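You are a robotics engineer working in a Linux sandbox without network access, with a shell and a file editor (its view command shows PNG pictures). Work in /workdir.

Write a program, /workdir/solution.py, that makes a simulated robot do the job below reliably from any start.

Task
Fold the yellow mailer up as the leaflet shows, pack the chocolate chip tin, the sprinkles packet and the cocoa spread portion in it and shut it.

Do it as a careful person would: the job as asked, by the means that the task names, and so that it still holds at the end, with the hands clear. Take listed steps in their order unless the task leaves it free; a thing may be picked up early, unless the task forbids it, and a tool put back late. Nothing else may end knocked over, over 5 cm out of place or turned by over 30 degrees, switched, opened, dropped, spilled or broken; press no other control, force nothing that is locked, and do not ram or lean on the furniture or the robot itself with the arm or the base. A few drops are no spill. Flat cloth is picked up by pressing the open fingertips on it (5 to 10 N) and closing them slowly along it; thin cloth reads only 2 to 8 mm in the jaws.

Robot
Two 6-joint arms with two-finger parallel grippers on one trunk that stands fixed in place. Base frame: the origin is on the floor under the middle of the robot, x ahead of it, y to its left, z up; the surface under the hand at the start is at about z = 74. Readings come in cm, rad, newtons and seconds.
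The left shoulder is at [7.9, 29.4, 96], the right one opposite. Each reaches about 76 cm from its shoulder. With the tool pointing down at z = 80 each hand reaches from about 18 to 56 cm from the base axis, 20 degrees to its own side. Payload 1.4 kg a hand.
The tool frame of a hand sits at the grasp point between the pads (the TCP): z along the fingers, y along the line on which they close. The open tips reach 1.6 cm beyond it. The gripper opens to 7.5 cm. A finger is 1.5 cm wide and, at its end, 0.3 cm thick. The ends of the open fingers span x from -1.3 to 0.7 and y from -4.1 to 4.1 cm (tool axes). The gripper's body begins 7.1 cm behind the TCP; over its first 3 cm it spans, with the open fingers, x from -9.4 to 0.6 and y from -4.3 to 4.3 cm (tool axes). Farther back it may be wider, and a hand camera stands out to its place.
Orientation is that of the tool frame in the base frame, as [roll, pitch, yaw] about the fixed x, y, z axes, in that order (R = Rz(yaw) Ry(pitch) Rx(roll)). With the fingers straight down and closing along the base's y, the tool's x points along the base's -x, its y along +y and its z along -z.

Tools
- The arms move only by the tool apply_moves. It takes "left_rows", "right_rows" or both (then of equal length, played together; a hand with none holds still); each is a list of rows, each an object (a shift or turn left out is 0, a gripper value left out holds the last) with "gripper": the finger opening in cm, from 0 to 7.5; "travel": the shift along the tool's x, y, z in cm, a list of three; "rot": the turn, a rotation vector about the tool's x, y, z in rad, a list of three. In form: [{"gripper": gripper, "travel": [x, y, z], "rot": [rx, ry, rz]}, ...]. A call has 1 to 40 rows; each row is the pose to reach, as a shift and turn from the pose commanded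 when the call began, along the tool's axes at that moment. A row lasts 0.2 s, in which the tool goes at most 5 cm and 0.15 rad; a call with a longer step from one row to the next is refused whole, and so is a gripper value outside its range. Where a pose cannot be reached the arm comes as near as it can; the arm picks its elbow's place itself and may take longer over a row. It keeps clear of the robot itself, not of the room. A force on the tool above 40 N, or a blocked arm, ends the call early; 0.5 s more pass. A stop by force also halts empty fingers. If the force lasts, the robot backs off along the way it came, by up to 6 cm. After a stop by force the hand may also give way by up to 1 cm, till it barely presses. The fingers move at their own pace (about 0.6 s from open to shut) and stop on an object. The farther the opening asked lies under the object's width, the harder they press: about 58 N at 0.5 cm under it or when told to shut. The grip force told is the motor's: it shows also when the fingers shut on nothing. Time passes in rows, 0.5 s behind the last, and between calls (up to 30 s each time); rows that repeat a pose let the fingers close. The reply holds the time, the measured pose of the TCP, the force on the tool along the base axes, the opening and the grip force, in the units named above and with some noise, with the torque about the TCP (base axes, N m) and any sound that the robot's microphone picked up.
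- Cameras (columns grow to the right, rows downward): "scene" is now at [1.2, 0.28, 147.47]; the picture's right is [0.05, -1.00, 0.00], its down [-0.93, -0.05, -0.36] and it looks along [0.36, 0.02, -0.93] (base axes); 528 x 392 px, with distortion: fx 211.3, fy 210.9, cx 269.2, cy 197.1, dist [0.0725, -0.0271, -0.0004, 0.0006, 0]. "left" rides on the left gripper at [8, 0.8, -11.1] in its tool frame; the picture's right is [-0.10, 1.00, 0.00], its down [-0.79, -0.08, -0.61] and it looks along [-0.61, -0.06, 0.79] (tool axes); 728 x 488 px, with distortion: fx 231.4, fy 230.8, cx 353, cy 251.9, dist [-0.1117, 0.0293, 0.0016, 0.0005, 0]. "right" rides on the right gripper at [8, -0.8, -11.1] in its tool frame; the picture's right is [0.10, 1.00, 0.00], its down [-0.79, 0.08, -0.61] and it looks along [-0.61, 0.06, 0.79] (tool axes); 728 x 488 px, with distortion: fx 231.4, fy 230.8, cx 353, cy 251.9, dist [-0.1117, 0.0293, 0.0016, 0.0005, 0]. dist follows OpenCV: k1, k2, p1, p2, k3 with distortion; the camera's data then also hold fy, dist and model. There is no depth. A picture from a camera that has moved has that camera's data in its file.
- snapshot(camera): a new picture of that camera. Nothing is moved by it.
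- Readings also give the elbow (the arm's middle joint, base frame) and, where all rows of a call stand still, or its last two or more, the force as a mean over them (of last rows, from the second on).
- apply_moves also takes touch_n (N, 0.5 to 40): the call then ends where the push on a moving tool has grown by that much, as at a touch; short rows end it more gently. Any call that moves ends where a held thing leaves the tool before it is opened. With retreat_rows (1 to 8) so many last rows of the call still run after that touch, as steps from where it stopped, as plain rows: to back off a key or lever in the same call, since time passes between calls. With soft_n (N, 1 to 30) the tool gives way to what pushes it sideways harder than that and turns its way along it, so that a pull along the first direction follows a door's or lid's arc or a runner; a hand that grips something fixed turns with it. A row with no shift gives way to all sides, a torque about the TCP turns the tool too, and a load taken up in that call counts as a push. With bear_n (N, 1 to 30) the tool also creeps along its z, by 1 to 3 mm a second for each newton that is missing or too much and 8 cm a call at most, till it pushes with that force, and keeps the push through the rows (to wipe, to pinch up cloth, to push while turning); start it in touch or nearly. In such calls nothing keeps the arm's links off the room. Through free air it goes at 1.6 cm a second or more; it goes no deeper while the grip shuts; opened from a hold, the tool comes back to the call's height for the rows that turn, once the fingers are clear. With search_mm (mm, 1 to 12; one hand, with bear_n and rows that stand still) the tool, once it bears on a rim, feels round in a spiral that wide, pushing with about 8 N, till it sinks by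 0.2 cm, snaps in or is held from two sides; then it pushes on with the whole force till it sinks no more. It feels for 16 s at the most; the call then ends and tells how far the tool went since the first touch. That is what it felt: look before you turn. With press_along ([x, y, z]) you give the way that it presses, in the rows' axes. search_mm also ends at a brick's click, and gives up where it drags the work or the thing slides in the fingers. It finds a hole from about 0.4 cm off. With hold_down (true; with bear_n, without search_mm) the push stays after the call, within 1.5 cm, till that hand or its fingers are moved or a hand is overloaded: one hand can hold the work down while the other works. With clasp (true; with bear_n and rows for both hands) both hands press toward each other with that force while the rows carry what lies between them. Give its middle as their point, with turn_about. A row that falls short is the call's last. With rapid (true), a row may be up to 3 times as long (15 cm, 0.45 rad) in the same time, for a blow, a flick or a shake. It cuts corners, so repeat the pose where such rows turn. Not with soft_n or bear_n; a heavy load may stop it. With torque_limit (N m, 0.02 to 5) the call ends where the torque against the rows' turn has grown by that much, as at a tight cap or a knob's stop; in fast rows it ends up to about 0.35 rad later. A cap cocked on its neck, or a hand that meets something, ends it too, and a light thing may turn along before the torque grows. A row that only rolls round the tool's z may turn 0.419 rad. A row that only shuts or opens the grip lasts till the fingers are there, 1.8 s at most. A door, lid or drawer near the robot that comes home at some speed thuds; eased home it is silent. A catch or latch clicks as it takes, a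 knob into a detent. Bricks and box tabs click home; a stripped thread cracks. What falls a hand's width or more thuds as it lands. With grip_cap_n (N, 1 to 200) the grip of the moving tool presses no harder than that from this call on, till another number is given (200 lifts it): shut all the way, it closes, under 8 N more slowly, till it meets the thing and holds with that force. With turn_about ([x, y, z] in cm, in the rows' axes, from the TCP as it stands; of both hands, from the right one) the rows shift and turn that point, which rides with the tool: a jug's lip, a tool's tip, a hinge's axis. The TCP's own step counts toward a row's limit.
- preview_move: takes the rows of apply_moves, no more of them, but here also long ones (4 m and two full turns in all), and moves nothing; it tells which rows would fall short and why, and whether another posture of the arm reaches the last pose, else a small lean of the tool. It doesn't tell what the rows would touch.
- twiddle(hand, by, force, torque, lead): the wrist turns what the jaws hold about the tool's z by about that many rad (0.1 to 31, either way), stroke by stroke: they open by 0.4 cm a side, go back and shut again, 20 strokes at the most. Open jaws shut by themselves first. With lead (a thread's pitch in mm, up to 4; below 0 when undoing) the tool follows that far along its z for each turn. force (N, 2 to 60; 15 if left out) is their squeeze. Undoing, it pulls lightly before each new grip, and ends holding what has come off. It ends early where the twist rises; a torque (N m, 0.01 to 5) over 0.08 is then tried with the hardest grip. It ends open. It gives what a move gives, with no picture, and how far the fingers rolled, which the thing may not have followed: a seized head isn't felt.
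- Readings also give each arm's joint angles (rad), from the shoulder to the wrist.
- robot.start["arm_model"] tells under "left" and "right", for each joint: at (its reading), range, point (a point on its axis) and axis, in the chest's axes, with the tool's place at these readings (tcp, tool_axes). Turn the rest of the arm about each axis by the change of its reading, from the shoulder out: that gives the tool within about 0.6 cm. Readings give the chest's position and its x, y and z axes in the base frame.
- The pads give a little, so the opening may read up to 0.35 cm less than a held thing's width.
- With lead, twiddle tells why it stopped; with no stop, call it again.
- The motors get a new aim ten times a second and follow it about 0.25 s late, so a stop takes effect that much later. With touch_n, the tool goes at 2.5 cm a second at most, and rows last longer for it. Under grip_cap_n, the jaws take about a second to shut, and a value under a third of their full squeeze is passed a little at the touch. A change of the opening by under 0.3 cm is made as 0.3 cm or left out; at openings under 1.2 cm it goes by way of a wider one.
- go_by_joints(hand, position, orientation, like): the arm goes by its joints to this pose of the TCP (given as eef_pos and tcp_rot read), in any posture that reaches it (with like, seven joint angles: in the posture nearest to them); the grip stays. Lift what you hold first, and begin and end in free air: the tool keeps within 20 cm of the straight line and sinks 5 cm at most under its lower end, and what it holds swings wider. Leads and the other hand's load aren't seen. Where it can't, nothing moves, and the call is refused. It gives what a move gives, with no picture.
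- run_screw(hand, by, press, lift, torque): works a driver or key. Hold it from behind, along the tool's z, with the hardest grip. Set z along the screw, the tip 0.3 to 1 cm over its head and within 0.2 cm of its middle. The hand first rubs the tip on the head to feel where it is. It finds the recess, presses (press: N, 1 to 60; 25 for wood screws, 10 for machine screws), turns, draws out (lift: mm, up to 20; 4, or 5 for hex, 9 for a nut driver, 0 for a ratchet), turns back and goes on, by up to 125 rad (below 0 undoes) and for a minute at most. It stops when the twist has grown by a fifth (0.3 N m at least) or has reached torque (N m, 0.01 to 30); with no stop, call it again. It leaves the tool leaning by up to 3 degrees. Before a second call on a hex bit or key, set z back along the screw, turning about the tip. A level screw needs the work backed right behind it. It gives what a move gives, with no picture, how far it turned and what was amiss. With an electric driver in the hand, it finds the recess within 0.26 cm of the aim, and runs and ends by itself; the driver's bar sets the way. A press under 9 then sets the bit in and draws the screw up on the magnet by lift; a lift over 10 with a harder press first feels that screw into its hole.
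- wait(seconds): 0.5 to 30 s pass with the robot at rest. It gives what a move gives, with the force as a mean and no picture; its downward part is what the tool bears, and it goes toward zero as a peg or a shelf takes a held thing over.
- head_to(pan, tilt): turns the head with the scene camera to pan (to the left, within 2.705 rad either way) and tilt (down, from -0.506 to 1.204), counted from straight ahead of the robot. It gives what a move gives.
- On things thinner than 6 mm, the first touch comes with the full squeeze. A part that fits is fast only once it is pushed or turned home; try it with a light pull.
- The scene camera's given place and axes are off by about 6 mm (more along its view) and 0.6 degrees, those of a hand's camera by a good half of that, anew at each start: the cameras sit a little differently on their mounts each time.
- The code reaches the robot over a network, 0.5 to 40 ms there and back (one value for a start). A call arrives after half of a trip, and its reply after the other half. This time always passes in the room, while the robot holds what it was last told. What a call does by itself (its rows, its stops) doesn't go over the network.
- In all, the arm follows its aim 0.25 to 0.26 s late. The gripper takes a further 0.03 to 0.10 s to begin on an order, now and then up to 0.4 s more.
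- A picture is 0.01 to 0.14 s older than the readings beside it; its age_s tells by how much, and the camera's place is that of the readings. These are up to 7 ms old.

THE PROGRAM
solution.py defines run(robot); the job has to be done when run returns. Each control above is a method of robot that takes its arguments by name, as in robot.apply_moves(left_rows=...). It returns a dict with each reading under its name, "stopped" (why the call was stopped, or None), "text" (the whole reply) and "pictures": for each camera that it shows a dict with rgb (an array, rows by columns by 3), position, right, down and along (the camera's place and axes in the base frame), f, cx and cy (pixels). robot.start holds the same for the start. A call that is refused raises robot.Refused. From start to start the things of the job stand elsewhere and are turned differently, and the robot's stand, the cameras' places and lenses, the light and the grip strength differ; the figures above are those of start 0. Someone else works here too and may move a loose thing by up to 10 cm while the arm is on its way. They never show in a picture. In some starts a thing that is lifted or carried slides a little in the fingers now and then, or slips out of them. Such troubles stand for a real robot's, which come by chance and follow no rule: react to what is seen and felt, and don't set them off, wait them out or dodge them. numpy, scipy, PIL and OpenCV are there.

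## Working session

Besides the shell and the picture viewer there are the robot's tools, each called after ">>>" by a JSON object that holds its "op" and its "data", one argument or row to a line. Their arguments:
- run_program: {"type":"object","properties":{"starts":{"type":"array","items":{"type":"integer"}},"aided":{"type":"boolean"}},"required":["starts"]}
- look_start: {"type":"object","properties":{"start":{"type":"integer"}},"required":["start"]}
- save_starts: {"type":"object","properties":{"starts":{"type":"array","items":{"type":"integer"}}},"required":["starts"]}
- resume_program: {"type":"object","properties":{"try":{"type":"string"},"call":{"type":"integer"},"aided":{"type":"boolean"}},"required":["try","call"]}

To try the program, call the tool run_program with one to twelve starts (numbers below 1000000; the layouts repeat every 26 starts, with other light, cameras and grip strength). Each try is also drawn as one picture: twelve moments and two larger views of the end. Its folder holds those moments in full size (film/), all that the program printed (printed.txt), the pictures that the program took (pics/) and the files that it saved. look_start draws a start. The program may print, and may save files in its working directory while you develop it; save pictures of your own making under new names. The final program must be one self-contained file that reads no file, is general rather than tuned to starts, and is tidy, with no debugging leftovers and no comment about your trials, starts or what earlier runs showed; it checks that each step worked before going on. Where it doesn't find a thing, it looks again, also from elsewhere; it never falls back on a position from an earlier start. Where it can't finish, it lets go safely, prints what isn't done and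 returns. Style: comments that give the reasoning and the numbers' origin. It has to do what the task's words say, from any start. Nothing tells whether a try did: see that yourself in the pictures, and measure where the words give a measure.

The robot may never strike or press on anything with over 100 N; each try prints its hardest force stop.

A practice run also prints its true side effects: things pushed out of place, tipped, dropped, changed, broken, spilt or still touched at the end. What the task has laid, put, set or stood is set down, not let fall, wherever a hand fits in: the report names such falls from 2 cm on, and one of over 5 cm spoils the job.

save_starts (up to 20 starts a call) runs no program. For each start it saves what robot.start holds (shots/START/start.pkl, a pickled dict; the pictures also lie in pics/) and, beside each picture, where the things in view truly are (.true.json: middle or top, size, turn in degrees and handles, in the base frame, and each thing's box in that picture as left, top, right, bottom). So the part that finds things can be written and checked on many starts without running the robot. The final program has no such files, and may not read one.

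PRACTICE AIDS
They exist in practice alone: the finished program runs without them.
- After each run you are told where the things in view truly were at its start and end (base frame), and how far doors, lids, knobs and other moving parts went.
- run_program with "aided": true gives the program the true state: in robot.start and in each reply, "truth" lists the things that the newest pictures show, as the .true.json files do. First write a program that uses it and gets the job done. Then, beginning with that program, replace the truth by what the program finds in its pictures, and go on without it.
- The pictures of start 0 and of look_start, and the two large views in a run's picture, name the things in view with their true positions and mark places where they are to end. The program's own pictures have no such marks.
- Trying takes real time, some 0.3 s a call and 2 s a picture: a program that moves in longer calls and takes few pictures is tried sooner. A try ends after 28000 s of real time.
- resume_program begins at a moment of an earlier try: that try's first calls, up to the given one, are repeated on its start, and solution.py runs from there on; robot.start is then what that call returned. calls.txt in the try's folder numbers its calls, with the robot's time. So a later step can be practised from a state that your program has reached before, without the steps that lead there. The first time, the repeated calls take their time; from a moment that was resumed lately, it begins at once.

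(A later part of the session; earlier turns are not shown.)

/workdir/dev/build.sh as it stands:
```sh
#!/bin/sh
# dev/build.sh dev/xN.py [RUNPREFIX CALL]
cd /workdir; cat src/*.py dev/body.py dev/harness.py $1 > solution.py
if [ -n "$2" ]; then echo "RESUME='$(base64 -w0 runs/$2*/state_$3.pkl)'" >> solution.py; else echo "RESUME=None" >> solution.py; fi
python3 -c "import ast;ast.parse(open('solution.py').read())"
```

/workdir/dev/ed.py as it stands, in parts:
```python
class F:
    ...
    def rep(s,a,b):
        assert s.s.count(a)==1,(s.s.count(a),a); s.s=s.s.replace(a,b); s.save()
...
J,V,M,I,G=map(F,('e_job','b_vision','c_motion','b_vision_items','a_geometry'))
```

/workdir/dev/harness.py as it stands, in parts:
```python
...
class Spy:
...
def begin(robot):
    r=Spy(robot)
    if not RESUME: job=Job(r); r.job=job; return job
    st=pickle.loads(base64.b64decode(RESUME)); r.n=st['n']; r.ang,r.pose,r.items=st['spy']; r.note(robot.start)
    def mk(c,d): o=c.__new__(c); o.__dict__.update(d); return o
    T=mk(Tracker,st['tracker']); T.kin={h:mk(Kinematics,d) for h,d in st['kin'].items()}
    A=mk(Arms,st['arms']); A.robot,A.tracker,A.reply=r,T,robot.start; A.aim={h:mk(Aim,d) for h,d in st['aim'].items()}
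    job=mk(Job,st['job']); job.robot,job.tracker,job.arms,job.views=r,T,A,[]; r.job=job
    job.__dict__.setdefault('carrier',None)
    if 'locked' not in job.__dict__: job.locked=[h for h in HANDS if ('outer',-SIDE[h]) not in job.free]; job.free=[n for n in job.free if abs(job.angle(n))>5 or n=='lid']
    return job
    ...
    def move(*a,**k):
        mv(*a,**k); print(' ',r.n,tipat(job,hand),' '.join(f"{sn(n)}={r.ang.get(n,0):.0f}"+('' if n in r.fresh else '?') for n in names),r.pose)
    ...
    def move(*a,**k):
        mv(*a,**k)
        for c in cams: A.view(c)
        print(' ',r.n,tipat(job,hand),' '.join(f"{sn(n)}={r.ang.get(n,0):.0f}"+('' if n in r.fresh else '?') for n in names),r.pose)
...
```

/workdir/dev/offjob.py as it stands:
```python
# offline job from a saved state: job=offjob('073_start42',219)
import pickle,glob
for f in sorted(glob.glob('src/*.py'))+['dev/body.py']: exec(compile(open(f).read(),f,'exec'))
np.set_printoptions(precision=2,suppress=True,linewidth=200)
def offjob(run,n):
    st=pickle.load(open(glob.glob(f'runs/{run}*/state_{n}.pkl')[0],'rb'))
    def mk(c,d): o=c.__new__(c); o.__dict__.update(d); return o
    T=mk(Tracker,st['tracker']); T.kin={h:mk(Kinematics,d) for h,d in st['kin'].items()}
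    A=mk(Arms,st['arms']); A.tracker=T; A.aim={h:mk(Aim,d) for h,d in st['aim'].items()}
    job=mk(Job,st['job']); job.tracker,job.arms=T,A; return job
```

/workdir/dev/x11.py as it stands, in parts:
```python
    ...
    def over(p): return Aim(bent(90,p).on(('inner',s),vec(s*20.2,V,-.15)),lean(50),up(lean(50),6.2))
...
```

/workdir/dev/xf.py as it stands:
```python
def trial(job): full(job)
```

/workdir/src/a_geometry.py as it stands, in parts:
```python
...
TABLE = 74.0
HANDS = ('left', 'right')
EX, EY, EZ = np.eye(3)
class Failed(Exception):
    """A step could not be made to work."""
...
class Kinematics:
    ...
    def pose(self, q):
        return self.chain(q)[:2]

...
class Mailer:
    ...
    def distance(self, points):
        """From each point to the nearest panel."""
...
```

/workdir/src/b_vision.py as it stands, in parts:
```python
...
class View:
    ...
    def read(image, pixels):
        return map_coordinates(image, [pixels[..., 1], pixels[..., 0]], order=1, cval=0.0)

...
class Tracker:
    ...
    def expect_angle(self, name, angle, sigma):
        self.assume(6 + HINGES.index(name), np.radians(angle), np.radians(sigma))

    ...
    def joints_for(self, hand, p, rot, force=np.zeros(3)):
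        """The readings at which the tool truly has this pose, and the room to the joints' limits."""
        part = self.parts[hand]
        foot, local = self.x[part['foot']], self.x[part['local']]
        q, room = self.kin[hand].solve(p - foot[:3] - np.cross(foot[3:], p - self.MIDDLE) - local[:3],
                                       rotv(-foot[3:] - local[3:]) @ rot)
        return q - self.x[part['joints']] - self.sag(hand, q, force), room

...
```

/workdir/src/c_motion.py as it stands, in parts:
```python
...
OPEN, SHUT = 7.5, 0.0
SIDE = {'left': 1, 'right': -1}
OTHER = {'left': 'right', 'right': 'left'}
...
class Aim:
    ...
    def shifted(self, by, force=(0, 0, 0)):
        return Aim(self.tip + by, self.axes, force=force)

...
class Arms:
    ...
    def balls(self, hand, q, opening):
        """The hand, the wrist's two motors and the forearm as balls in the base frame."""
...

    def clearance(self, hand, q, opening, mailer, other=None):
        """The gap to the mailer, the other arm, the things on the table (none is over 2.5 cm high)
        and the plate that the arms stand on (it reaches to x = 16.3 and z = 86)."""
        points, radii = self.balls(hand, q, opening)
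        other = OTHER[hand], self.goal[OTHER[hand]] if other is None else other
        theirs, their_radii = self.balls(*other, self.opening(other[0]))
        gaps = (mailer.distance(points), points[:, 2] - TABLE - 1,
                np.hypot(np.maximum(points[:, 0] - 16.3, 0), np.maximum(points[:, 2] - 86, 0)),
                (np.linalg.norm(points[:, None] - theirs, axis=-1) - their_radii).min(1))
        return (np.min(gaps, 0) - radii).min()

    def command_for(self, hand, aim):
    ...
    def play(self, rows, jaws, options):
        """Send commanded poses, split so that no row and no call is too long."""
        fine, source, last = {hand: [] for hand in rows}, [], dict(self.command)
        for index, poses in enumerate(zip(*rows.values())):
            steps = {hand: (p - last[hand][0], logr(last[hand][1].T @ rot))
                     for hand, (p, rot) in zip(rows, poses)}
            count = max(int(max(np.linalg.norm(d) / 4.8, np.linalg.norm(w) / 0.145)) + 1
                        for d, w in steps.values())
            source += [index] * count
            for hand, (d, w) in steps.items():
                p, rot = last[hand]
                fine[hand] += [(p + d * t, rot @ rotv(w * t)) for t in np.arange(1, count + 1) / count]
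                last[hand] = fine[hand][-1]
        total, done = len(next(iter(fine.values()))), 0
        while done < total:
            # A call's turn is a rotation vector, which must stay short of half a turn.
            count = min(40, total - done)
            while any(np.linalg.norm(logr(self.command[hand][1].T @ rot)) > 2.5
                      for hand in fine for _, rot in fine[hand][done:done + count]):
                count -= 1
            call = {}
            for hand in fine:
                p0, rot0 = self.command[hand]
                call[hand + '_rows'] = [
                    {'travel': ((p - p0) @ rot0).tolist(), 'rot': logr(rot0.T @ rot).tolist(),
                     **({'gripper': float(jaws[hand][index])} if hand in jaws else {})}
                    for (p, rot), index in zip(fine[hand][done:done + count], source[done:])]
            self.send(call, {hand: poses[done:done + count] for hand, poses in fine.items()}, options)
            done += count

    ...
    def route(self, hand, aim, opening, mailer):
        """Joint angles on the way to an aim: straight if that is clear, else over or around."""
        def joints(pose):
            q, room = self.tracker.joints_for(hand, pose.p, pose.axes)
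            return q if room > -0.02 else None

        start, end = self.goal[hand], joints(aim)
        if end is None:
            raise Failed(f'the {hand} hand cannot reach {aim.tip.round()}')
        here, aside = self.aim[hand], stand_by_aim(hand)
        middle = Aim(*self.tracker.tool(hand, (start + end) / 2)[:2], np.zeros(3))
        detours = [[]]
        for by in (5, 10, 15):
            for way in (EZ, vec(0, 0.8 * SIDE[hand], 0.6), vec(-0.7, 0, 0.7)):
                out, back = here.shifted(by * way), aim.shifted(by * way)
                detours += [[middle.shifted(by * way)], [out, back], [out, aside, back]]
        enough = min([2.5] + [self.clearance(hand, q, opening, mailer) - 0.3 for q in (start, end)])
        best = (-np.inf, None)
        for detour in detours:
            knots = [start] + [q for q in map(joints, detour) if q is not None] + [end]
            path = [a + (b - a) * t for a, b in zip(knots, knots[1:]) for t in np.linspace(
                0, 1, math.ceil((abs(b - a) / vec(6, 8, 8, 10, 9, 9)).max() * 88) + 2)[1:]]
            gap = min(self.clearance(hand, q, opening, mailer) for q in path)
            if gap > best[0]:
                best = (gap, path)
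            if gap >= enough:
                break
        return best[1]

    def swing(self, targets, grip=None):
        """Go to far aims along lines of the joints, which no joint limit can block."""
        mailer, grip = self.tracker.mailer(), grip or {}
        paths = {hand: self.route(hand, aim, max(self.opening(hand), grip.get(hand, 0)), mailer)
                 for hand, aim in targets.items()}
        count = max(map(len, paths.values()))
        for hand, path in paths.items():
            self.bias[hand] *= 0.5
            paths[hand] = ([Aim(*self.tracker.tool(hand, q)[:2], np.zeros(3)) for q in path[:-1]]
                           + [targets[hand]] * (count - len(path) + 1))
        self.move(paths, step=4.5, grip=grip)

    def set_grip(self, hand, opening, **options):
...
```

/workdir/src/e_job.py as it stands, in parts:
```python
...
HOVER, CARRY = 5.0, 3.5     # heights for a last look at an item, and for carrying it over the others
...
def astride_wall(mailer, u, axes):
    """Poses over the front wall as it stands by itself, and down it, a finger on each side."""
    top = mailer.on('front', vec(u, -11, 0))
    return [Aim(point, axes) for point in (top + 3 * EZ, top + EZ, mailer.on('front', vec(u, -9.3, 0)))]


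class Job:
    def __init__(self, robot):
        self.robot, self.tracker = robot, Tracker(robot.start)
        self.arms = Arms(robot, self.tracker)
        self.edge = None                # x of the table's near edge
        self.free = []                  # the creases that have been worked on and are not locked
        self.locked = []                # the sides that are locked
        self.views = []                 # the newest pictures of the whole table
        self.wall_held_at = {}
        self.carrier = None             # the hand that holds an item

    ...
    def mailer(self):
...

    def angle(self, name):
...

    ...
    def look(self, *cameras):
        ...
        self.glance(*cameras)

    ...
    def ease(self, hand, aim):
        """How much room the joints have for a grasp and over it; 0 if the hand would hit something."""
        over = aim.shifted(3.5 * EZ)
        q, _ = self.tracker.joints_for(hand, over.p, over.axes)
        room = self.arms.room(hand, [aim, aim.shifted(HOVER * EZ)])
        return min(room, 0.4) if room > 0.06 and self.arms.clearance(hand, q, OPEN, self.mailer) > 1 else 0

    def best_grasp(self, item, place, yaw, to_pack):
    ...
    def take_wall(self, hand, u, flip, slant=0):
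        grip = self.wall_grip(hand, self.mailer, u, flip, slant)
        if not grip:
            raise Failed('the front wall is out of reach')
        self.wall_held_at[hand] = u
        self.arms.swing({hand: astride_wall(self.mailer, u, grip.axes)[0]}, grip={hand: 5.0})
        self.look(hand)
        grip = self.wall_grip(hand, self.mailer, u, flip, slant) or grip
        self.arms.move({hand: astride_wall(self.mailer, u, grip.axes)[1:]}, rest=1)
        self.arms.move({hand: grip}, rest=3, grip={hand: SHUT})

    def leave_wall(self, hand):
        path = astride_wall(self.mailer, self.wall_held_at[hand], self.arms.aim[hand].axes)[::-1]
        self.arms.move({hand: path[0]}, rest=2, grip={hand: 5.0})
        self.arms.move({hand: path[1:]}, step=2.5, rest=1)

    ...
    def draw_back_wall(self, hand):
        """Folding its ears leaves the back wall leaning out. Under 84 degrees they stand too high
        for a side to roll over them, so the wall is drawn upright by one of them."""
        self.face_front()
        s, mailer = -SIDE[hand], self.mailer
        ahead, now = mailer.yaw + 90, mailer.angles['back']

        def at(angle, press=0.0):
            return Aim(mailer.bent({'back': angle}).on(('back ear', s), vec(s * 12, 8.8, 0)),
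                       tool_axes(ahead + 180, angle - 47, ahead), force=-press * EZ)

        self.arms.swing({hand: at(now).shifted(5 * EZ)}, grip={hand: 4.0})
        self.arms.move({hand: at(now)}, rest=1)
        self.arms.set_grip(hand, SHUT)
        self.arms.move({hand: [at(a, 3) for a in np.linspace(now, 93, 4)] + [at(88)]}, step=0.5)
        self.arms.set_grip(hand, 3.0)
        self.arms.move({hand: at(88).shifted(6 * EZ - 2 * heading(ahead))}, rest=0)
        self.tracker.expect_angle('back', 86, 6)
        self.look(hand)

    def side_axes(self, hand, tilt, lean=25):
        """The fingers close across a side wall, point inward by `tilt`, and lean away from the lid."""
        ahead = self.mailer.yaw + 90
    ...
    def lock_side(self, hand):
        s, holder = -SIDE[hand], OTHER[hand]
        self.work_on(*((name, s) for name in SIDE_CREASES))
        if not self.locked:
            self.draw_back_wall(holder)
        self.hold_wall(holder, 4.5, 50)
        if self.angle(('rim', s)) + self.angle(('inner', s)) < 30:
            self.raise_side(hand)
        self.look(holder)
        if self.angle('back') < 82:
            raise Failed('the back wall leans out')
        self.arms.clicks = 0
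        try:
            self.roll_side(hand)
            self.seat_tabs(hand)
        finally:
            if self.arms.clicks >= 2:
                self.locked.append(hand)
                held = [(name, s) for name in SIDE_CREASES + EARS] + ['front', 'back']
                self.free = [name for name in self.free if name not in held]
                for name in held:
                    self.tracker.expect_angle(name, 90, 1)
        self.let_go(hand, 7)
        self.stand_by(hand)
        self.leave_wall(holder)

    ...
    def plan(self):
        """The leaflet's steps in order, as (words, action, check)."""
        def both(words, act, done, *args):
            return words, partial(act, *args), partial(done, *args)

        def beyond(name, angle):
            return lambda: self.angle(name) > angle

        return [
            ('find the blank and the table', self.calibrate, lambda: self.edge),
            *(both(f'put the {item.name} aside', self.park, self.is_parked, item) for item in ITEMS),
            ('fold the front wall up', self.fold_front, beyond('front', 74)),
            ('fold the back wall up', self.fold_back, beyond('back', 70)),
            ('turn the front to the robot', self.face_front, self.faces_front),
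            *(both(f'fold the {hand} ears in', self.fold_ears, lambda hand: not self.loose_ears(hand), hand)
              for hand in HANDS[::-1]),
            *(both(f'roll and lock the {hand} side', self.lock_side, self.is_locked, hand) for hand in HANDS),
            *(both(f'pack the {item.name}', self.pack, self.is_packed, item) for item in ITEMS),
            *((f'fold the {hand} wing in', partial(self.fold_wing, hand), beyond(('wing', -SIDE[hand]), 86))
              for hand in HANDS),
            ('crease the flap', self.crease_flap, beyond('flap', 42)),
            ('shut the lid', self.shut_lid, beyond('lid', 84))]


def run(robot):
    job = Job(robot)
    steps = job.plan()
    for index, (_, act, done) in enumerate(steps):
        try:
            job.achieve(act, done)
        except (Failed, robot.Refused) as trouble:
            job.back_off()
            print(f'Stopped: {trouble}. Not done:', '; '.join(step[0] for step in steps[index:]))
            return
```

```bash
cd /workdir && cat dev/ed.py && cat > /tmp/e.py <<'E'
exec(open('dev/ed.py').read())
M.rep('''    def clearance(self, hand, q, opening, mailer, other=None):
        """The gap to the mailer, the other arm, the things on the table (none is over 2.5 cm high)
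        and the plate that the arms stand on (it reaches to x = 16.3 and z = 86)."""
        points, radii = self.balls(hand, q, opening)
        other = OTHER[hand], self.goal[OTHER[hand]] if other is None else other
        theirs, their_radii = self.balls(*other, self.opening(other[0]))
        gaps = (mailer.distance(points), points[:, 2] - TABLE - 1,
                np.hypot(np.maximum(points[:, 0] - 16.3, 0), np.maximum(points[:, 2] - 86, 0)),
                (np.linalg.norm(points[:, None] - theirs, axis=-1) - their_radii).min(1))
        return (np.min(gaps, 0) - radii).min()
''','''    def gaps(self, hand, q, opening, mailer):
        """From an arm to what it might hit. The plate that the arms stand on reaches to x = 16.3 and z = 86."""
        points, radii = self.balls(hand, q, opening)
        theirs, their_radii = self.balls(OTHER[hand], self.goal[OTHER[hand]], self.opening(OTHER[hand]))
        distances = {'mailer': mailer.distance(points), 'things on the table': points[:, 2] - TABLE - 1,
                     'plate': np.hypot(np.maximum(points[:, 0] - 16.3, 0), np.maximum(points[:, 2] - 86, 0)),
                     'other arm': (np.linalg.norm(points[:, None] - theirs, axis=-1) - their_radii).min(1)}
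        return {name: (distance - radii).min() for name, distance in distances.items()}
''')
M.rep('''            return q if room > -0.02 else None

''','''            return q if room > -0.02 else None

        def clearance(*postures):
            return min(min(self.gaps(hand, q, opening, mailer).values()) for q in postures)

''')
M.rep("        enough = min([2.5] + [self.clearance(hand, q, opening, mailer) - 0.3 for q in (start, end)])\n","        enough = min(2.5, clearance(start, end) - 0.3)\n")
M.rep("            gap = min(self.clearance(hand, q, opening, mailer) for q in path)\n","            gap = clearance(*path)\n")
M.rep('''        """Go to far aims along lines of the joints, which no joint limit can block."""''','''        """Go to far aims along lines of the joints, which no joint limit can block. An open hand
        is wider, so the fingers open only half way there, well clear of what they leave."""''')
M.rep('''        self.move(paths, step=4.5, grip=grip)
''','''        self.move(paths, step=4.5, grip={
            hand: np.where(np.arange(count) < count // 2, min(self.opening(hand), opening), opening)
            for hand, opening in grip.items()})
''')
M.rep("{'gripper': float(jaws[hand][index])}","{'gripper': float(np.clip(jaws[hand][index], SHUT, OPEN))}")
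J.rep('''        over = aim.shifted(3.5 * EZ)
        q, _ = self.tracker.joints_for(hand, over.p, over.axes)
        room = self.arms.room(hand, [aim, aim.shifted(HOVER * EZ)])
        return min(room, 0.4) if room > 0.06 and self.arms.clearance(hand, q, OPEN, self.mailer) > 1 else 0
''','''        def gaps(pose):
            return self.arms.gaps(hand, self.tracker.joints_for(hand, pose.p, pose.axes)[0], OPEN, self.mailer)

        room = self.arms.room(hand, [aim, aim.shifted(HOVER * EZ)])
        free = room > 0.06 and min(gaps(aim)['plate'], *gaps(aim.shifted(CARRY * EZ)).values()) > 1
        return min(room, 0.4) if free else 0
''')
J.rep('''        self.wall_held_at[hand] = u
        self.arms.swing({hand: astride_wall(self.mailer, u, grip.axes)[0]}, grip={hand: 5.0})
''','''        # A locked wall stands where it is expected, and a narrow hand keeps clear of the wings.
        opening = 3.5 if self.locked else 5.0
        self.wall_grips[hand] = u, opening
        self.arms.swing({hand: astride_wall(self.mailer, u, grip.axes)[0]}, grip={hand: opening})
''')
J.rep('''        path = astride_wall(self.mailer, self.wall_held_at[hand], self.arms.aim[hand].axes)[::-1]
        self.arms.move({hand: path[0]}, rest=2, grip={hand: 5.0})
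''','''        u, opening = self.wall_grips[hand]
        path = astride_wall(self.mailer, u, self.arms.aim[hand].axes)[::-1]
        self.arms.move({hand: path[0]}, rest=2, grip={hand: opening})
''')
J.rep("        self.wall_held_at = {}\n","        self.wall_grips = {}            # where a hand holds the front wall, and how wide it came\n")
J.rep('''        self.tracker.expect_angle('back', 86, 6)
        self.look(hand)
''','''        self.tracker.expect_angle('back', 86, 6)
        self.look(hand)
        if self.angle('back') < 82:
            raise Failed('the back wall leans out')
''')
J.rep('''        self.look(holder)
        if self.angle('back') < 82:
            raise Failed('the back wall leans out')
''','''        self.look(holder)
''')
J.rep('''        return [
            ('find the blank''','''        # A wing under 83 degrees lands on the side wall, so the wings are checked again at the last.
        wings = [(f'fold the {hand} wing in', partial(self.fold_wing, hand), beyond(('wing', -SIDE[hand]), 88))
                 for hand in HANDS]
        return [
            ('find the blank''')
J.rep('''            *((f'fold the {hand} wing in', partial(self.fold_wing, hand), beyond(('wing', -SIDE[hand]), 86))
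              for hand in HANDS),
            ('crease the flap', self.crease_flap, beyond('flap', 42)),
''','''            *wings,
            ('crease the flap', self.crease_flap, beyond('flap', 42)),
            *wings,
''')
J.rep("'; '.join(step[0] for step in steps[index:]))","'; '.join(dict.fromkeys(step[0] for step in steps[index:])))")
E
python3 /tmp/e.py; sed -i "s/job.__dict__.setdefault('carrier',None)/job.__dict__.setdefault('carrier',None); job.__dict__.setdefault('wall_grips',{})/" dev/harness.py; sed -i "s/job.tracker,job.arms=T,A; return job/job.tracker,job.arms=T,A; job.__dict__.setdefault('wall_grips',{}); return job/" dev/offjob.py; python3 dev/mock.py 8 17 | cut -c1-250
```

```text
class F:
    def __init__(s,p): s.p='src/'+p+'.py'; s.s=open(s.p).read()
    def rep(s,a,b):
        assert s.s.count(a)==1,(s.s.count(a),a); s.s=s.s.replace(a,b); s.save()
    def cut(s,a,b,new=''):
        i=s.s.index(a); j=s.s.index(b,i); s.s=s.s[:i]+new+s.s[j:]; s.save()
    def save(s): open(s.p,'w').write(s.s)
J,V,M,I,G=map(F,('e_job','b_vision','c_motion','b_vision_items','a_geometry'))
8 26 286 choc:30/-2/5.0 >46,-41 spri:30/26/4.0 >46,-41 s choc:30/5/5.0 >42,0 spri:30/-15/4.0 >42,-5 coco:30/105/4.2 >42,5
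17 30 296 choc:45/10/5.0 >35,-41 spri:30/-49/4.0 >35,-41 coco:30/-95/4.2 >38,41 s choc:30/5/5.0 >42,0 spri:30/-15/4.0 >42,-5 coco:30/15/4.2 >42,5
```

```bash
cd /workdir && sh dev/build.sh dev/xf.py
```

```text
(no output)
```

>>> {"op": "run_program", "data": {
  "starts": [66,72,73,74,75,77,79,81,82,84,87,94],
  "aided": true
}}

```text
start 66: the program ran to its end; ended at 991 s after 865 calls; force stops 1, the hardest at 85 N; side effects: none; picture: runs/085_start66/film.png
truly, at the start (base frame, cm): yellow mailer middle [41.3, 7.1, 74.1], turned -93.0 degrees; chocolate chip tin middle [46.7, -20.6, 75.1], turned -16.0 degrees; yellow mailer inside top [41.7, 7.0, 74.2], turned -93.0 degrees; sprinkles packet middle [63.5, -26.5, 75.0], turned 45.0 degrees; cocoa spread portion middle [65.9, 34.0, 74.9], turned 125.0 degrees; yellow mailer right inner wall middle [40.5, -11.9, 74.1], turned to 0.0 degrees (shut 90.0, open 0.0); yellow mailer right wall top middle [40.6, -8.8, 74.1], turned to 0.0 degrees (shut 90.0, open 0.0); yellow mailer right outer wall middle [40.8, -5.5, 74.1], turned to -0.0 degrees (shut 90.0, open 0.0); yellow mailer right front ear middle [32.4, -4.4, 74.1], turned to -0.0 degrees (shut 90.0, open 0.0); yellow mailer right back ear middle [49.2, -5.1, 74.1], turned to 0.0 degrees (shut 90.0, open 0.0); yellow mailer front wall middle [32.8, 7.4, 74.1], turned to 0.0 degrees (shut 90.0, open 0.0); yellow mailer right lid wing middle [58.1, -4.7, 74.1], turned to 0.0 degrees (shut 90.0, open 0.0); yellow mailer back wall middle [49.9, 6.7, 74.1], turned to -0.0 degrees (shut 90.0, open 0.0); yellow mailer left inner wall middle [42.2, 26.1, 74.1], turned to 0.0 degrees (shut 90.0, open 0.0); yellow mailer lid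 middle [58.4, 6.3, 74.1], turned to -0.0 degrees (shut 90.0, open 0.0); yellow mailer left front ear middle [33.4, 19.2, 74.1], turned to -0.0 degrees (shut 90.0, open 0.0)
truly, at the end (base frame, cm): yellow mailer middle [40.2, -0.1, 74.1], turned -97.0 degrees; yellow mailer left wall top middle [41.4, 9.2, 80.1], turned to 93.6 degrees (shut 90.0, open 0.0); yellow mailer right wall top middle [39.1, -9.4, 80.1], turned to 84.2 degrees (shut 90.0, open 0.0); yellow mailer left lid wing middle [40.9, 8.4, 78.9], turned to 97.1 degrees (shut 90.0, open 0.0); yellow mailer left outer wall middle [41.5, 9.5, 77.1], turned to 89.6 degrees (shut 90.0, open 0.0); yellow mailer right lid wing middle [38.7, -8.5, 78.9], turned to 95.1 degrees (shut 90.0, open 0.0); yellow mailer right outer wall middle [39.0, -9.6, 77.1], turned to 89.6 degrees (shut 90.0, open 0.0); hand tracker middle [65.8, -50.5, 80.2], turned -90.0 degrees; red tracker dock middle [65.8, -50.5, 76.9], turned -90.0 degrees; hand tracker middle [65.8, -62.5, 80.2], turned -90.0 degrees; yellow mailer tuck flap middle [34.9, 0.6, 79.4], turned to 99.4 degrees (shut 90.0, open 0.0)
truly, parts that move: yellow mailer right inner wall turns from 90 (shut) to 0 (open) degrees: 0 at the start, 0 to 107.6 on the way, 95.5 at the end; yellow mailer right wall top turns from 90 (shut) to 0 (open) degrees: 0 at the start, -0.3 to 101.4 on the way, 84.2 at the end; yellow mailer right outer wall turns from 90 (shut) to 0 (open) degrees: -0 at the start, -0 to 90.4 on the way, 89.6 at the end; yellow mailer right front ear turns from 90 (shut) to 0 (open) degrees: -0 at the start, -7.5 to 159.4 on the way, 89.5 at the end; yellow mailer right back ear turns from 90 (shut) to 0 (open) degrees: 0 at the start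, -45.4 to 162.2 on the way, 89.5 at the end; yellow mailer front wall turns from 90 (shut) to 0 (open) degrees: 0 at the start, 0 to 141.5 on the way, 89.7 at the end; yellow mailer right lid wing turns from 90 (shut) to 0 (open) degrees: 0 at the start, 0 to 165.8 on the way, 95.1 at the end; yellow mailer back wall turns from 90 (shut) to 0 (open) degrees: -0 at the start, -0.1 to 157.1 on the way, 90.9 at the end

start 72: the program ran to its end; ended at 990 s after 826 calls; force stops 0; side effects: none; picture: runs/085_start72/film.png
truly, at the start (base frame, cm): yellow mailer middle [47.7, -20.6, 74.1], turned -28.0 degrees; chocolate chip tin middle [44.8, -36.6, 75.1], turned 171.0 degrees; yellow mailer inside top [47.9, -20.2, 74.2], turned -28.0 degrees; sprinkles packet middle [41.2, -46.3, 75.0], turned -56.0 degrees; cocoa spread portion middle [37.8, 10.9, 74.9], turned -58.0 degrees; yellow mailer left front ear middle [33.3, -22.6, 74.1], turned to -0.0 degrees (shut 90.0, open 0.0); yellow mailer left inner wall middle [30.9, -11.8, 74.1], turned to 0.0 degrees (shut 90.0, open 0.0); yellow mailer front wall middle [43.7, -28.2, 74.1], turned to 0.0 degrees (shut 90.0, open 0.0); yellow mailer left wall top middle [33.7, -13.2, 74.1], turned to 0.0 degrees (shut 90.0, open 0.0); yellow mailer left back ear middle [41.2, -7.6, 74.1], turned to 0.0 degrees (shut 90.0, open 0.0); yellow mailer left outer wall middle [36.6, -14.7, 74.1], turned to -0.0 degrees (shut 90.0, open 0.0); yellow mailer left lid wing middle [46.0, -0.2, 74.1], turned to 0.0 degrees (shut 90.0, open 0.0); yellow mailer right front ear middle [54.3, -33.5, 74.1], turned to -0.0 degrees (shut 90.0, open 0.0); yellow mailer back wall middle [51.7, -13.0, 74.1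], turned to -0.0 degrees (shut 90.0, open 0.0); yellow mailer lid middle [55.7, -5.4, 74.1], turned to -0.0 degrees (shut 90.0, open 0.0); yellow mailer right outer wall middle [58.9, -26.4, 74.1], turned to -0.0 degrees (shut 90.0, open 0.0)
truly, at the end (base frame, cm): spacer ring middle [33.8, 61.0, 75.1], turned -90.0 degrees; spacer ring middle [33.8, 68.5, 75.1], turned -90.0 degrees; medium tier middle [46.3, 67.0, 75.5], turned -90.0 degrees; yellow mailer left wall top middle [42.2, 9.6, 80.1], turned to 86.1 degrees (shut 90.0, open 0.0); yellow mailer right wall top middle [41.3, -9.2, 80.1], turned to 87.4 degrees (shut 90.0, open 0.0); yellow mailer left outer wall middle [42.2, 9.8, 77.1], turned to 89.6 degrees (shut 90.0, open 0.0); yellow mailer left inner wall middle [42.1, 9.3, 77.2], turned to 93.2 degrees (shut 90.0, open 0.0); yellow mailer right outer wall middle [41.3, -9.4, 77.1], turned to 89.6 degrees (shut 90.0, open 0.0); yellow mailer right inner wall middle [41.3, -8.9, 77.2], turned to 92.5 degrees (shut 90.0, open 0.0); spacer ring middle [33.8, 76.0, 75.1], turned -90.0 degrees; hand tracker middle [60.8, -70.5, 80.2], turned -90.0 degrees
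truly, parts that move: yellow mailer left front ear turns from 90 (shut) to 0 (open) degrees: -0 at the start, -11.8 to 156.3 on the way, 89.5 at the end; yellow mailer left inner wall turns from 90 (shut) to 0 (open) degrees: 0 at the start, 0 to 107 on the way, 93.2 at the end; yellow mailer front wall turns from 90 (shut) to 0 (open) degrees: 0 at the start, 0 to 143.6 on the way, 89.2 at the end; yellow mailer left wall top turns from 90 (shut) to 0 (open) degrees: 0 at the start, -0.1 to 100.5 on the way, 86.1 at the end; yellow mailer left back ear turns from 90 (shut) to 0 (open) degrees: 0 at the start, -32.7 to 159.1 on the way, 89.5 at the end; yellow mailer left outer wall turns from 90 (shut) to 0 (open) degrees: -0 at the start, -0 to 90.4 on the way, 89.6 at the end; yellow mailer left lid wing turns from 90 (shut) to 0 (open) degrees: 0 at the start, 0 to 162.1 on the way, 92.9 at the end; yellow mailer right front ear turns from 90 (shut) to 0 (open) degrees: -0 at the start, -11.8 to 157.6 on the way, 89.5 at the end

start 73: the program ran to its end; ended at 939 s after 795 calls; force stops 0; side effects: cocoa spread portion was let fall 2 cm into its place; picture: runs/085_start73/film.png
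truly, at the start (base frame, cm): yellow mailer middle [56.6, 14.7, 74.1], turned 120.0 degrees; chocolate chip tin middle [51.3, -30.3, 75.1], turned 113.0 degrees; yellow mailer inside top [56.2, 14.5, 74.2], turned 120.0 degrees; sprinkles packet middle [65.7, -20.4, 75.0], turned -24.0 degrees; cocoa spread portion middle [50.4, 44.6, 74.9], turned 11.0 degrees; yellow mailer right lid wing middle [36.1, 15.8, 74.1], turned to 0.0 degrees (shut 90.0, open 0.0); yellow mailer right back ear middle [43.4, 20.8, 74.1], turned to 0.0 degrees (shut 90.0, open 0.0); yellow mailer lid middle [41.7, 6.3, 74.1], turned to -0.0 degrees (shut 90.0, open 0.0); yellow mailer tuck flap middle [34.6, 2.2, 74.1], turned to -0.0 degrees (shut 90.0, open 0.0); yellow mailer back wall middle [49.1, 10.5, 74.1], turned to -0.0 degrees (shut 90.0, open 0.0); yellow mailer right outer wall middle [50.3, 25.7, 74.1], turned to -0.0 degrees (shut 90.0, open 0.0); yellow mailer right wall top middle [48.7, 28.5, 74.1], turned to 0.0 degrees (shut 90.0, open 0.0); yellow mailer right inner wall middle [47.2, 31.3, 74.1], turned to 0.0 degrees (shut 90.0, open 0.0); yellow mailer left lid wing middle [47.0, -3.4, 74.1], turned to 0.0 degrees (shut 90.0, open 0.0); yellow mailer right front ear middle [58.1, 29.2, 74.1], turned to -0.0 degrees (shut 90.0, open 0.0); yellow mailer left back ear middle [55.1, 0.3, 74.1], turned to 0.0 degrees (shut 90.0, open 0.0)
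truly, at the end (base frame, cm): yellow mailer left wall top middle [42.1, 10.3, 80.1], turned to 86.6 degrees (shut 90.0, open 0.0); yellow mailer left outer wall middle [42.1, 10.5, 77.1], turned to 89.6 degrees (shut 90.0, open 0.0); yellow mailer left inner wall middle [42.1, 10.0, 77.2], turned to 93.0 degrees (shut 90.0, open 0.0); yellow mailer right wall top middle [41.7, -8.5, 80.1], turned to 86.6 degrees (shut 90.0, open 0.0); hand tracker middle [65.8, -55.5, 80.2], turned -90.0 degrees; yellow mailer right outer wall middle [41.7, -8.7, 77.1], turned to 89.6 degrees (shut 90.0, open 0.0); yellow mailer right inner wall middle [41.7, -8.2, 77.2], turned to 92.7 degrees (shut 90.0, open 0.0); spacer ring middle [38.8, 76.0, 75.1], turned -90.0 degrees; red tracker dock middle [65.8, -55.5, 76.9], turned -90.0 degrees
truly, parts that move: yellow mailer right lid wing turns from 90 (shut) to 0 (open) degrees: 0 at the start, 0 to 171.5 on the way, 95.1 at the end; yellow mailer right back ear turns from 90 (shut) to 0 (open) degrees: 0 at the start, -48.6 to 168 on the way, 89.5 at the end; yellow mailer lid turns from 90 (shut) to 0 (open) degrees: -0 at the start, -5.3 to 91 on the way, 90.9 at the end; yellow mailer tuck flap turns from 90 (shut) to 0 (open) degrees: -0 at the start, -0.1 to 115.3 on the way, 88.6 at the end; yellow mailer back wall turns from 90 (shut) to 0 (open) degrees: -0 at the start, -0.1 to 157.8 on the way, 91.2 at the end; yellow mailer right outer wall turns from 90 (shut) to 0 (open) degrees: -0 at the start, -0.1 to 90.4 on the way, 89.6 at the end; yellow mailer right wall top turns from 90 (shut) to 0 (open) degrees: 0 at the start, -0.2 to 99.8 on the way, 86.6 at the end; yellow mailer right inner wall turns from 90 (shut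) to 0 (open) degrees: 0 at the start, 0 to 108.2 on the way, 92.7 at the end

start 74: the program ran to its end; ended at 926 s after 812 calls; force stops 0; side effects: none; picture: runs/085_start74/film.png
truly, at the start (base frame, cm): yellow mailer middle [45.8, -5.7, 74.1], turned -72.0 degrees; chocolate chip tin middle [41.2, -35.2, 75.1], turned -147.0 degrees; yellow mailer inside top [46.2, -5.6, 74.2], turned -72.0 degrees; sprinkles packet middle [51.7, -34.0, 75.0], turned -54.0 degrees; cocoa spread portion middle [55.5, 23.6, 74.9], turned 121.0 degrees; yellow mailer left front ear middle [34.1, 2.8, 74.1], turned to -0.0 degrees (shut 90.0, open 0.0); yellow mailer front wall middle [37.7, -8.4, 74.1], turned to 0.0 degrees (shut 90.0, open 0.0); yellow mailer left outer wall middle [41.9, 6.2, 74.1], turned to -0.0 degrees (shut 90.0, open 0.0); yellow mailer left wall top middle [40.9, 9.3, 74.1], turned to 0.0 degrees (shut 90.0, open 0.0); yellow mailer left inner wall middle [39.9, 12.3, 74.1], turned to 0.0 degrees (shut 90.0, open 0.0); yellow mailer left back ear middle [50.1, 8.1, 74.1], turned to 0.0 degrees (shut 90.0, open 0.0); yellow mailer right front ear middle [41.5, -19.6, 74.1], turned to -0.0 degrees (shut 90.0, open 0.0); yellow mailer back wall middle [54.0, -3.0, 74.1], turned to -0.0 degrees (shut 90.0, open 0.0); yellow mailer right outer wall middle [49.8, -17.7, 74.1], turned to -0.0 degrees (shut 90.0, open 0.0); yellow mailer left lid wing middle [58.8, 10.1, 74.1], turned to 0.0 degrees (shut 90.0, open 0.0); yellow mailer right wall top middle [50.8, -20.8, 74.1], turned to 0.0 degrees (shut 90.0, open 0.0)
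truly, at the end (base frame, cm): spacer ring middle [38.8, 66.0, 75.1], turned -90.0 degrees; yellow mailer right wall top middle [41.8, -9.6, 80.1], turned to 90.5 degrees (shut 90.0, open 0.0); yellow mailer left wall top middle [42.9, 9.1, 80.1], turned to 91.1 degrees (shut 90.0, open 0.0); spacer ring middle [38.8, 73.5, 75.1], turned -90.0 degrees; yellow mailer right outer wall middle [41.7, -9.9, 77.1], turned to 89.6 degrees (shut 90.0, open 0.0); yellow mailer right inner wall middle [41.8, -9.4, 77.1], turned to 88.8 degrees (shut 90.0, open 0.0); yellow mailer left outer wall middle [42.9, 9.3, 77.1], turned to 89.6 degrees (shut 90.0, open 0.0); yellow mailer right lid wing middle [41.7, -8.9, 77.6], turned to 93.2 degrees (shut 90.0, open 0.0); yellow mailer left inner wall middle [42.8, 8.8, 77.1], turned to 88.2 degrees (shut 90.0, open 0.0); medium tier middle [51.3, 72.0, 75.5], turned -90.0 degrees
truly, parts that move: yellow mailer left front ear turns from 90 (shut) to 0 (open) degrees: -0 at the start, -8.3 to 155.4 on the way, 89.5 at the end; yellow mailer front wall turns from 90 (shut) to 0 (open) degrees: 0 at the start, 0 to 141.9 on the way, 89.2 at the end; yellow mailer left outer wall turns from 90 (shut) to 0 (open) degrees: -0 at the start, -0.2 to 90.4 on the way, 89.6 at the end; yellow mailer left wall top turns from 90 (shut) to 0 (open) degrees: 0 at the start, -0.1 to 98.8 on the way, 91.1 at the end; yellow mailer left inner wall turns from 90 (shut) to 0 (open) degrees: 0 at the start, 0 to 102.7 on the way, 88.2 at the end; yellow mailer left back ear turns from 90 (shut) to 0 (open) degrees: 0 at the start, -23.4 to 161.2 on the way, 89.5 at the end; yellow mailer right front ear turns from 90 (shut) to 0 (open) degrees: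 -0 at the start, -8.3 to 163.8 on the way, 89.5 at the end; yellow mailer back wall turns from 90 (shut) to 0 (open) degrees: -0 at the start, -0.1 to 158.5 on the way, 91.2 at the end

start 75: the program ran to its end; ended at 1011 s after 863 calls; force stops 0; side effects: none; picture: runs/085_start75/film.png
truly, at the start (base frame, cm): yellow mailer middle [49.0, 8.6, 74.1], turned 161.0 degrees; chocolate chip tin middle [47.2, -37.1, 75.1], turned 169.0 degrees; yellow mailer inside top [48.9, 8.2, 74.2], turned 161.0 degrees; sprinkles packet middle [56.6, -26.3, 75.0], turned 5.0 degrees; cocoa spread portion middle [49.1, 40.9, 74.9], turned 46.0 degrees; yellow mailer right wall top middle [34.1, 13.9, 74.1], turned to 0.0 degrees (shut 90.0, open 0.0); yellow mailer right inner wall middle [31.1, 14.9, 74.1], turned to 0.0 degrees (shut 90.0, open 0.0); yellow mailer right front ear middle [40.7, 20.5, 74.1], turned to -0.0 degrees (shut 90.0, open 0.0); yellow mailer right outer wall middle [37.1, 12.8, 74.1], turned to -0.0 degrees (shut 90.0, open 0.0); yellow mailer tuck flap middle [40.6, -15.2, 74.1], turned to -0.0 degrees (shut 90.0, open 0.0); yellow mailer lid middle [43.3, -7.5, 74.1], turned to -0.0 degrees (shut 90.0, open 0.0); yellow mailer right back ear middle [35.1, 4.6, 74.1], turned to 0.0 degrees (shut 90.0, open 0.0); yellow mailer right lid wing middle [32.9, -4.0, 74.1], turned to 0.0 degrees (shut 90.0, open 0.0); yellow mailer front wall middle [51.8, 16.7, 74.1], turned to 0.0 degrees (shut 90.0, open 0.0); yellow mailer left lid wing middle [53.6, -11.3, 74.1], turned to 0.0 degrees (shut 90.0, open 0.0); yellow mailer back wall middle [46.1, 0.5, 74.1], turned to -0.0 degrees (shut 90.0, open 0.0)
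truly, at the end (base frame, cm): spacer ring middle [33.8, 71.0, 75.1], turned -90.0 degrees; yellow mailer left wall top middle [41.6, 9.8, 80.1], turned to 84.1 degrees (shut 90.0, open 0.0); yellow mailer right wall top middle [41.1, -8.9, 80.1], turned to 87.6 degrees (shut 90.0, open 0.0); hand tracker middle [60.8, -60.5, 80.2], turned -90.0 degrees; yellow mailer left outer wall middle [41.6, 10.1, 77.1], turned to 89.6 degrees (shut 90.0, open 0.0); yellow mailer right outer wall middle [41.1, -9.1, 77.1], turned to 89.6 degrees (shut 90.0, open 0.0); yellow mailer left inner wall middle [41.6, 9.5, 77.2], turned to 95.1 degrees (shut 90.0, open 0.0); yellow mailer right inner wall middle [41.1, -8.6, 77.2], turned to 92.2 degrees (shut 90.0, open 0.0); red tracker dock middle [60.8, -60.5, 76.9], turned -90.0 degrees; spacer ring middle [33.8, 78.5, 75.1], turned -90.0 degrees; medium tier middle [46.3, 77.0, 75.5], turned -90.0 degrees
truly, parts that move: yellow mailer right wall top turns from 90 (shut) to 0 (open) degrees: 0 at the start, -0.2 to 100.5 on the way, 87.6 at the end; yellow mailer right inner wall turns from 90 (shut) to 0 (open) degrees: 0 at the start, 0 to 108.3 on the way, 92.2 at the end; yellow mailer right front ear turns from 90 (shut) to 0 (open) degrees: -0 at the start, -7.2 to 160.2 on the way, 89.5 at the end; yellow mailer right outer wall turns from 90 (shut) to 0 (open) degrees: -0 at the start, -0 to 90.4 on the way, 89.6 at the end; yellow mailer tuck flap turns from 90 (shut) to 0 (open) degrees: -0 at the start, -0 to 113.9 on the way, 88.7 at the end; yellow mailer lid turns from 90 (shut) to 0 (open) degrees: -0 at the start, -4.5 to 90.9 on the way, 90.9 at the end; yellow mailer right back ear turns from 90 (shut)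 to 0 (open) degrees: 0 at the start, -45.5 to 169.7 on the way, 89.5 at the end; yellow mailer right lid wing turns from 90 (shut) to 0 (open) degrees: 0 at the start, -0.2 to 168 on the way, 96.1 at the end

start 77: the program ran to its end; ended at 911 s after 767 calls; force stops 0; side effects: none; picture: runs/085_start77/film.png
truly, at the start (base frame, cm): yellow mailer middle [46.7, -7.3, 74.1], turned -121.0 degrees; chocolate chip tin middle [47.5, -47.1, 75.1], turned 67.0 degrees; yellow mailer inside top [47.1, -7.5, 74.2], turned -121.0 degrees; sprinkles packet middle [46.3, -35.1, 75.0], turned 145.0 degrees; cocoa spread portion middle [48.6, 24.7, 74.9], turned 15.0 degrees; yellow mailer right inner wall middle [36.8, -23.5, 74.1], turned to 0.0 degrees (shut 90.0, open 0.0); yellow mailer right wall top middle [38.5, -20.8, 74.1], turned to 0.0 degrees (shut 90.0, open 0.0); yellow mailer right outer wall middle [40.2, -18.0, 74.1], turned to -0.0 degrees (shut 90.0, open 0.0); yellow mailer right front ear middle [33.4, -12.9, 74.1], turned to -0.0 degrees (shut 90.0, open 0.0); yellow mailer front wall middle [39.4, -2.8, 74.1], turned to 0.0 degrees (shut 90.0, open 0.0); yellow mailer right back ear middle [47.8, -21.7, 74.1], turned to 0.0 degrees (shut 90.0, open 0.0); yellow mailer left front ear middle [45.7, 7.2, 74.1], turned to -0.0 degrees (shut 90.0, open 0.0); yellow mailer right lid wing middle [55.7, -25.6, 74.1], turned to 0.0 degrees (shut 90.0, open 0.0); yellow mailer left outer wall middle [53.3, 3.5, 74.1], turned to -0.0 degrees (shut 90.0, open 0.0); yellow mailer back wall middle [54.1, -11.7, 74.1], turned to -0.0 degrees (shut 90.0, open 0.0); yellow mailer left wall top middle [55.0, 6.3, 74.1], turned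 to 0.0 degrees (shut 90.0, open 0.0)
truly, at the end (base frame, cm): spacer ring middle [38.8, 61.0, 75.1], turned -90.0 degrees; spacer ring middle [38.8, 68.5, 75.1], turned -90.0 degrees; yellow mailer left wall top middle [42.8, 10.3, 80.1], turned to 86.8 degrees (shut 90.0, open 0.0); medium tier middle [51.3, 67.0, 75.5], turned -90.0 degrees; yellow mailer left outer wall middle [42.8, 10.5, 77.1], turned to 89.6 degrees (shut 90.0, open 0.0); yellow mailer right wall top middle [41.9, -8.4, 80.1], turned to 88.2 degrees (shut 90.0, open 0.0); yellow mailer left inner wall middle [42.8, 10.0, 77.2], turned to 92.9 degrees (shut 90.0, open 0.0); yellow mailer right outer wall middle [41.8, -8.6, 77.1], turned to 89.6 degrees (shut 90.0, open 0.0); yellow mailer right inner wall middle [41.9, -8.2, 77.2], turned to 91.7 degrees (shut 90.0, open 0.0); spacer ring middle [38.8, 76.0, 75.1], turned -90.0 degrees
truly, parts that move: yellow mailer right inner wall turns from 90 (shut) to 0 (open) degrees: 0 at the start, 0 to 108.1 on the way, 91.7 at the end; yellow mailer right wall top turns from 90 (shut) to 0 (open) degrees: 0 at the start, -0.2 to 102.4 on the way, 88.2 at the end; yellow mailer right outer wall turns from 90 (shut) to 0 (open) degrees: -0 at the start, -0 to 90.4 on the way, 89.6 at the end; yellow mailer right front ear turns from 90 (shut) to 0 (open) degrees: -0 at the start, -4.6 to 167.7 on the way, 89.5 at the end; yellow mailer front wall turns from 90 (shut) to 0 (open) degrees: 0 at the start, 0 to 139.9 on the way, 89.2 at the end; yellow mailer right back ear turns from 90 (shut) to 0 (open) degrees: 0 at the start, -51.5 to 167.7 on the way, 89.5 at the end; yellow mailer left front ear turns from 90 (shut) to 0 (open) degrees: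 -0 at the start, -4.6 to 157.2 on the way, 89.5 at the end; yellow mailer right lid wing turns from 90 (shut) to 0 (open) degrees: 0 at the start, 0 to 163.1 on the way, 93.5 at the end

start 79: the program ran to its end; ended at 1009 s after 869 calls; force stops 0; side effects: none; picture: runs/085_start79/film.png
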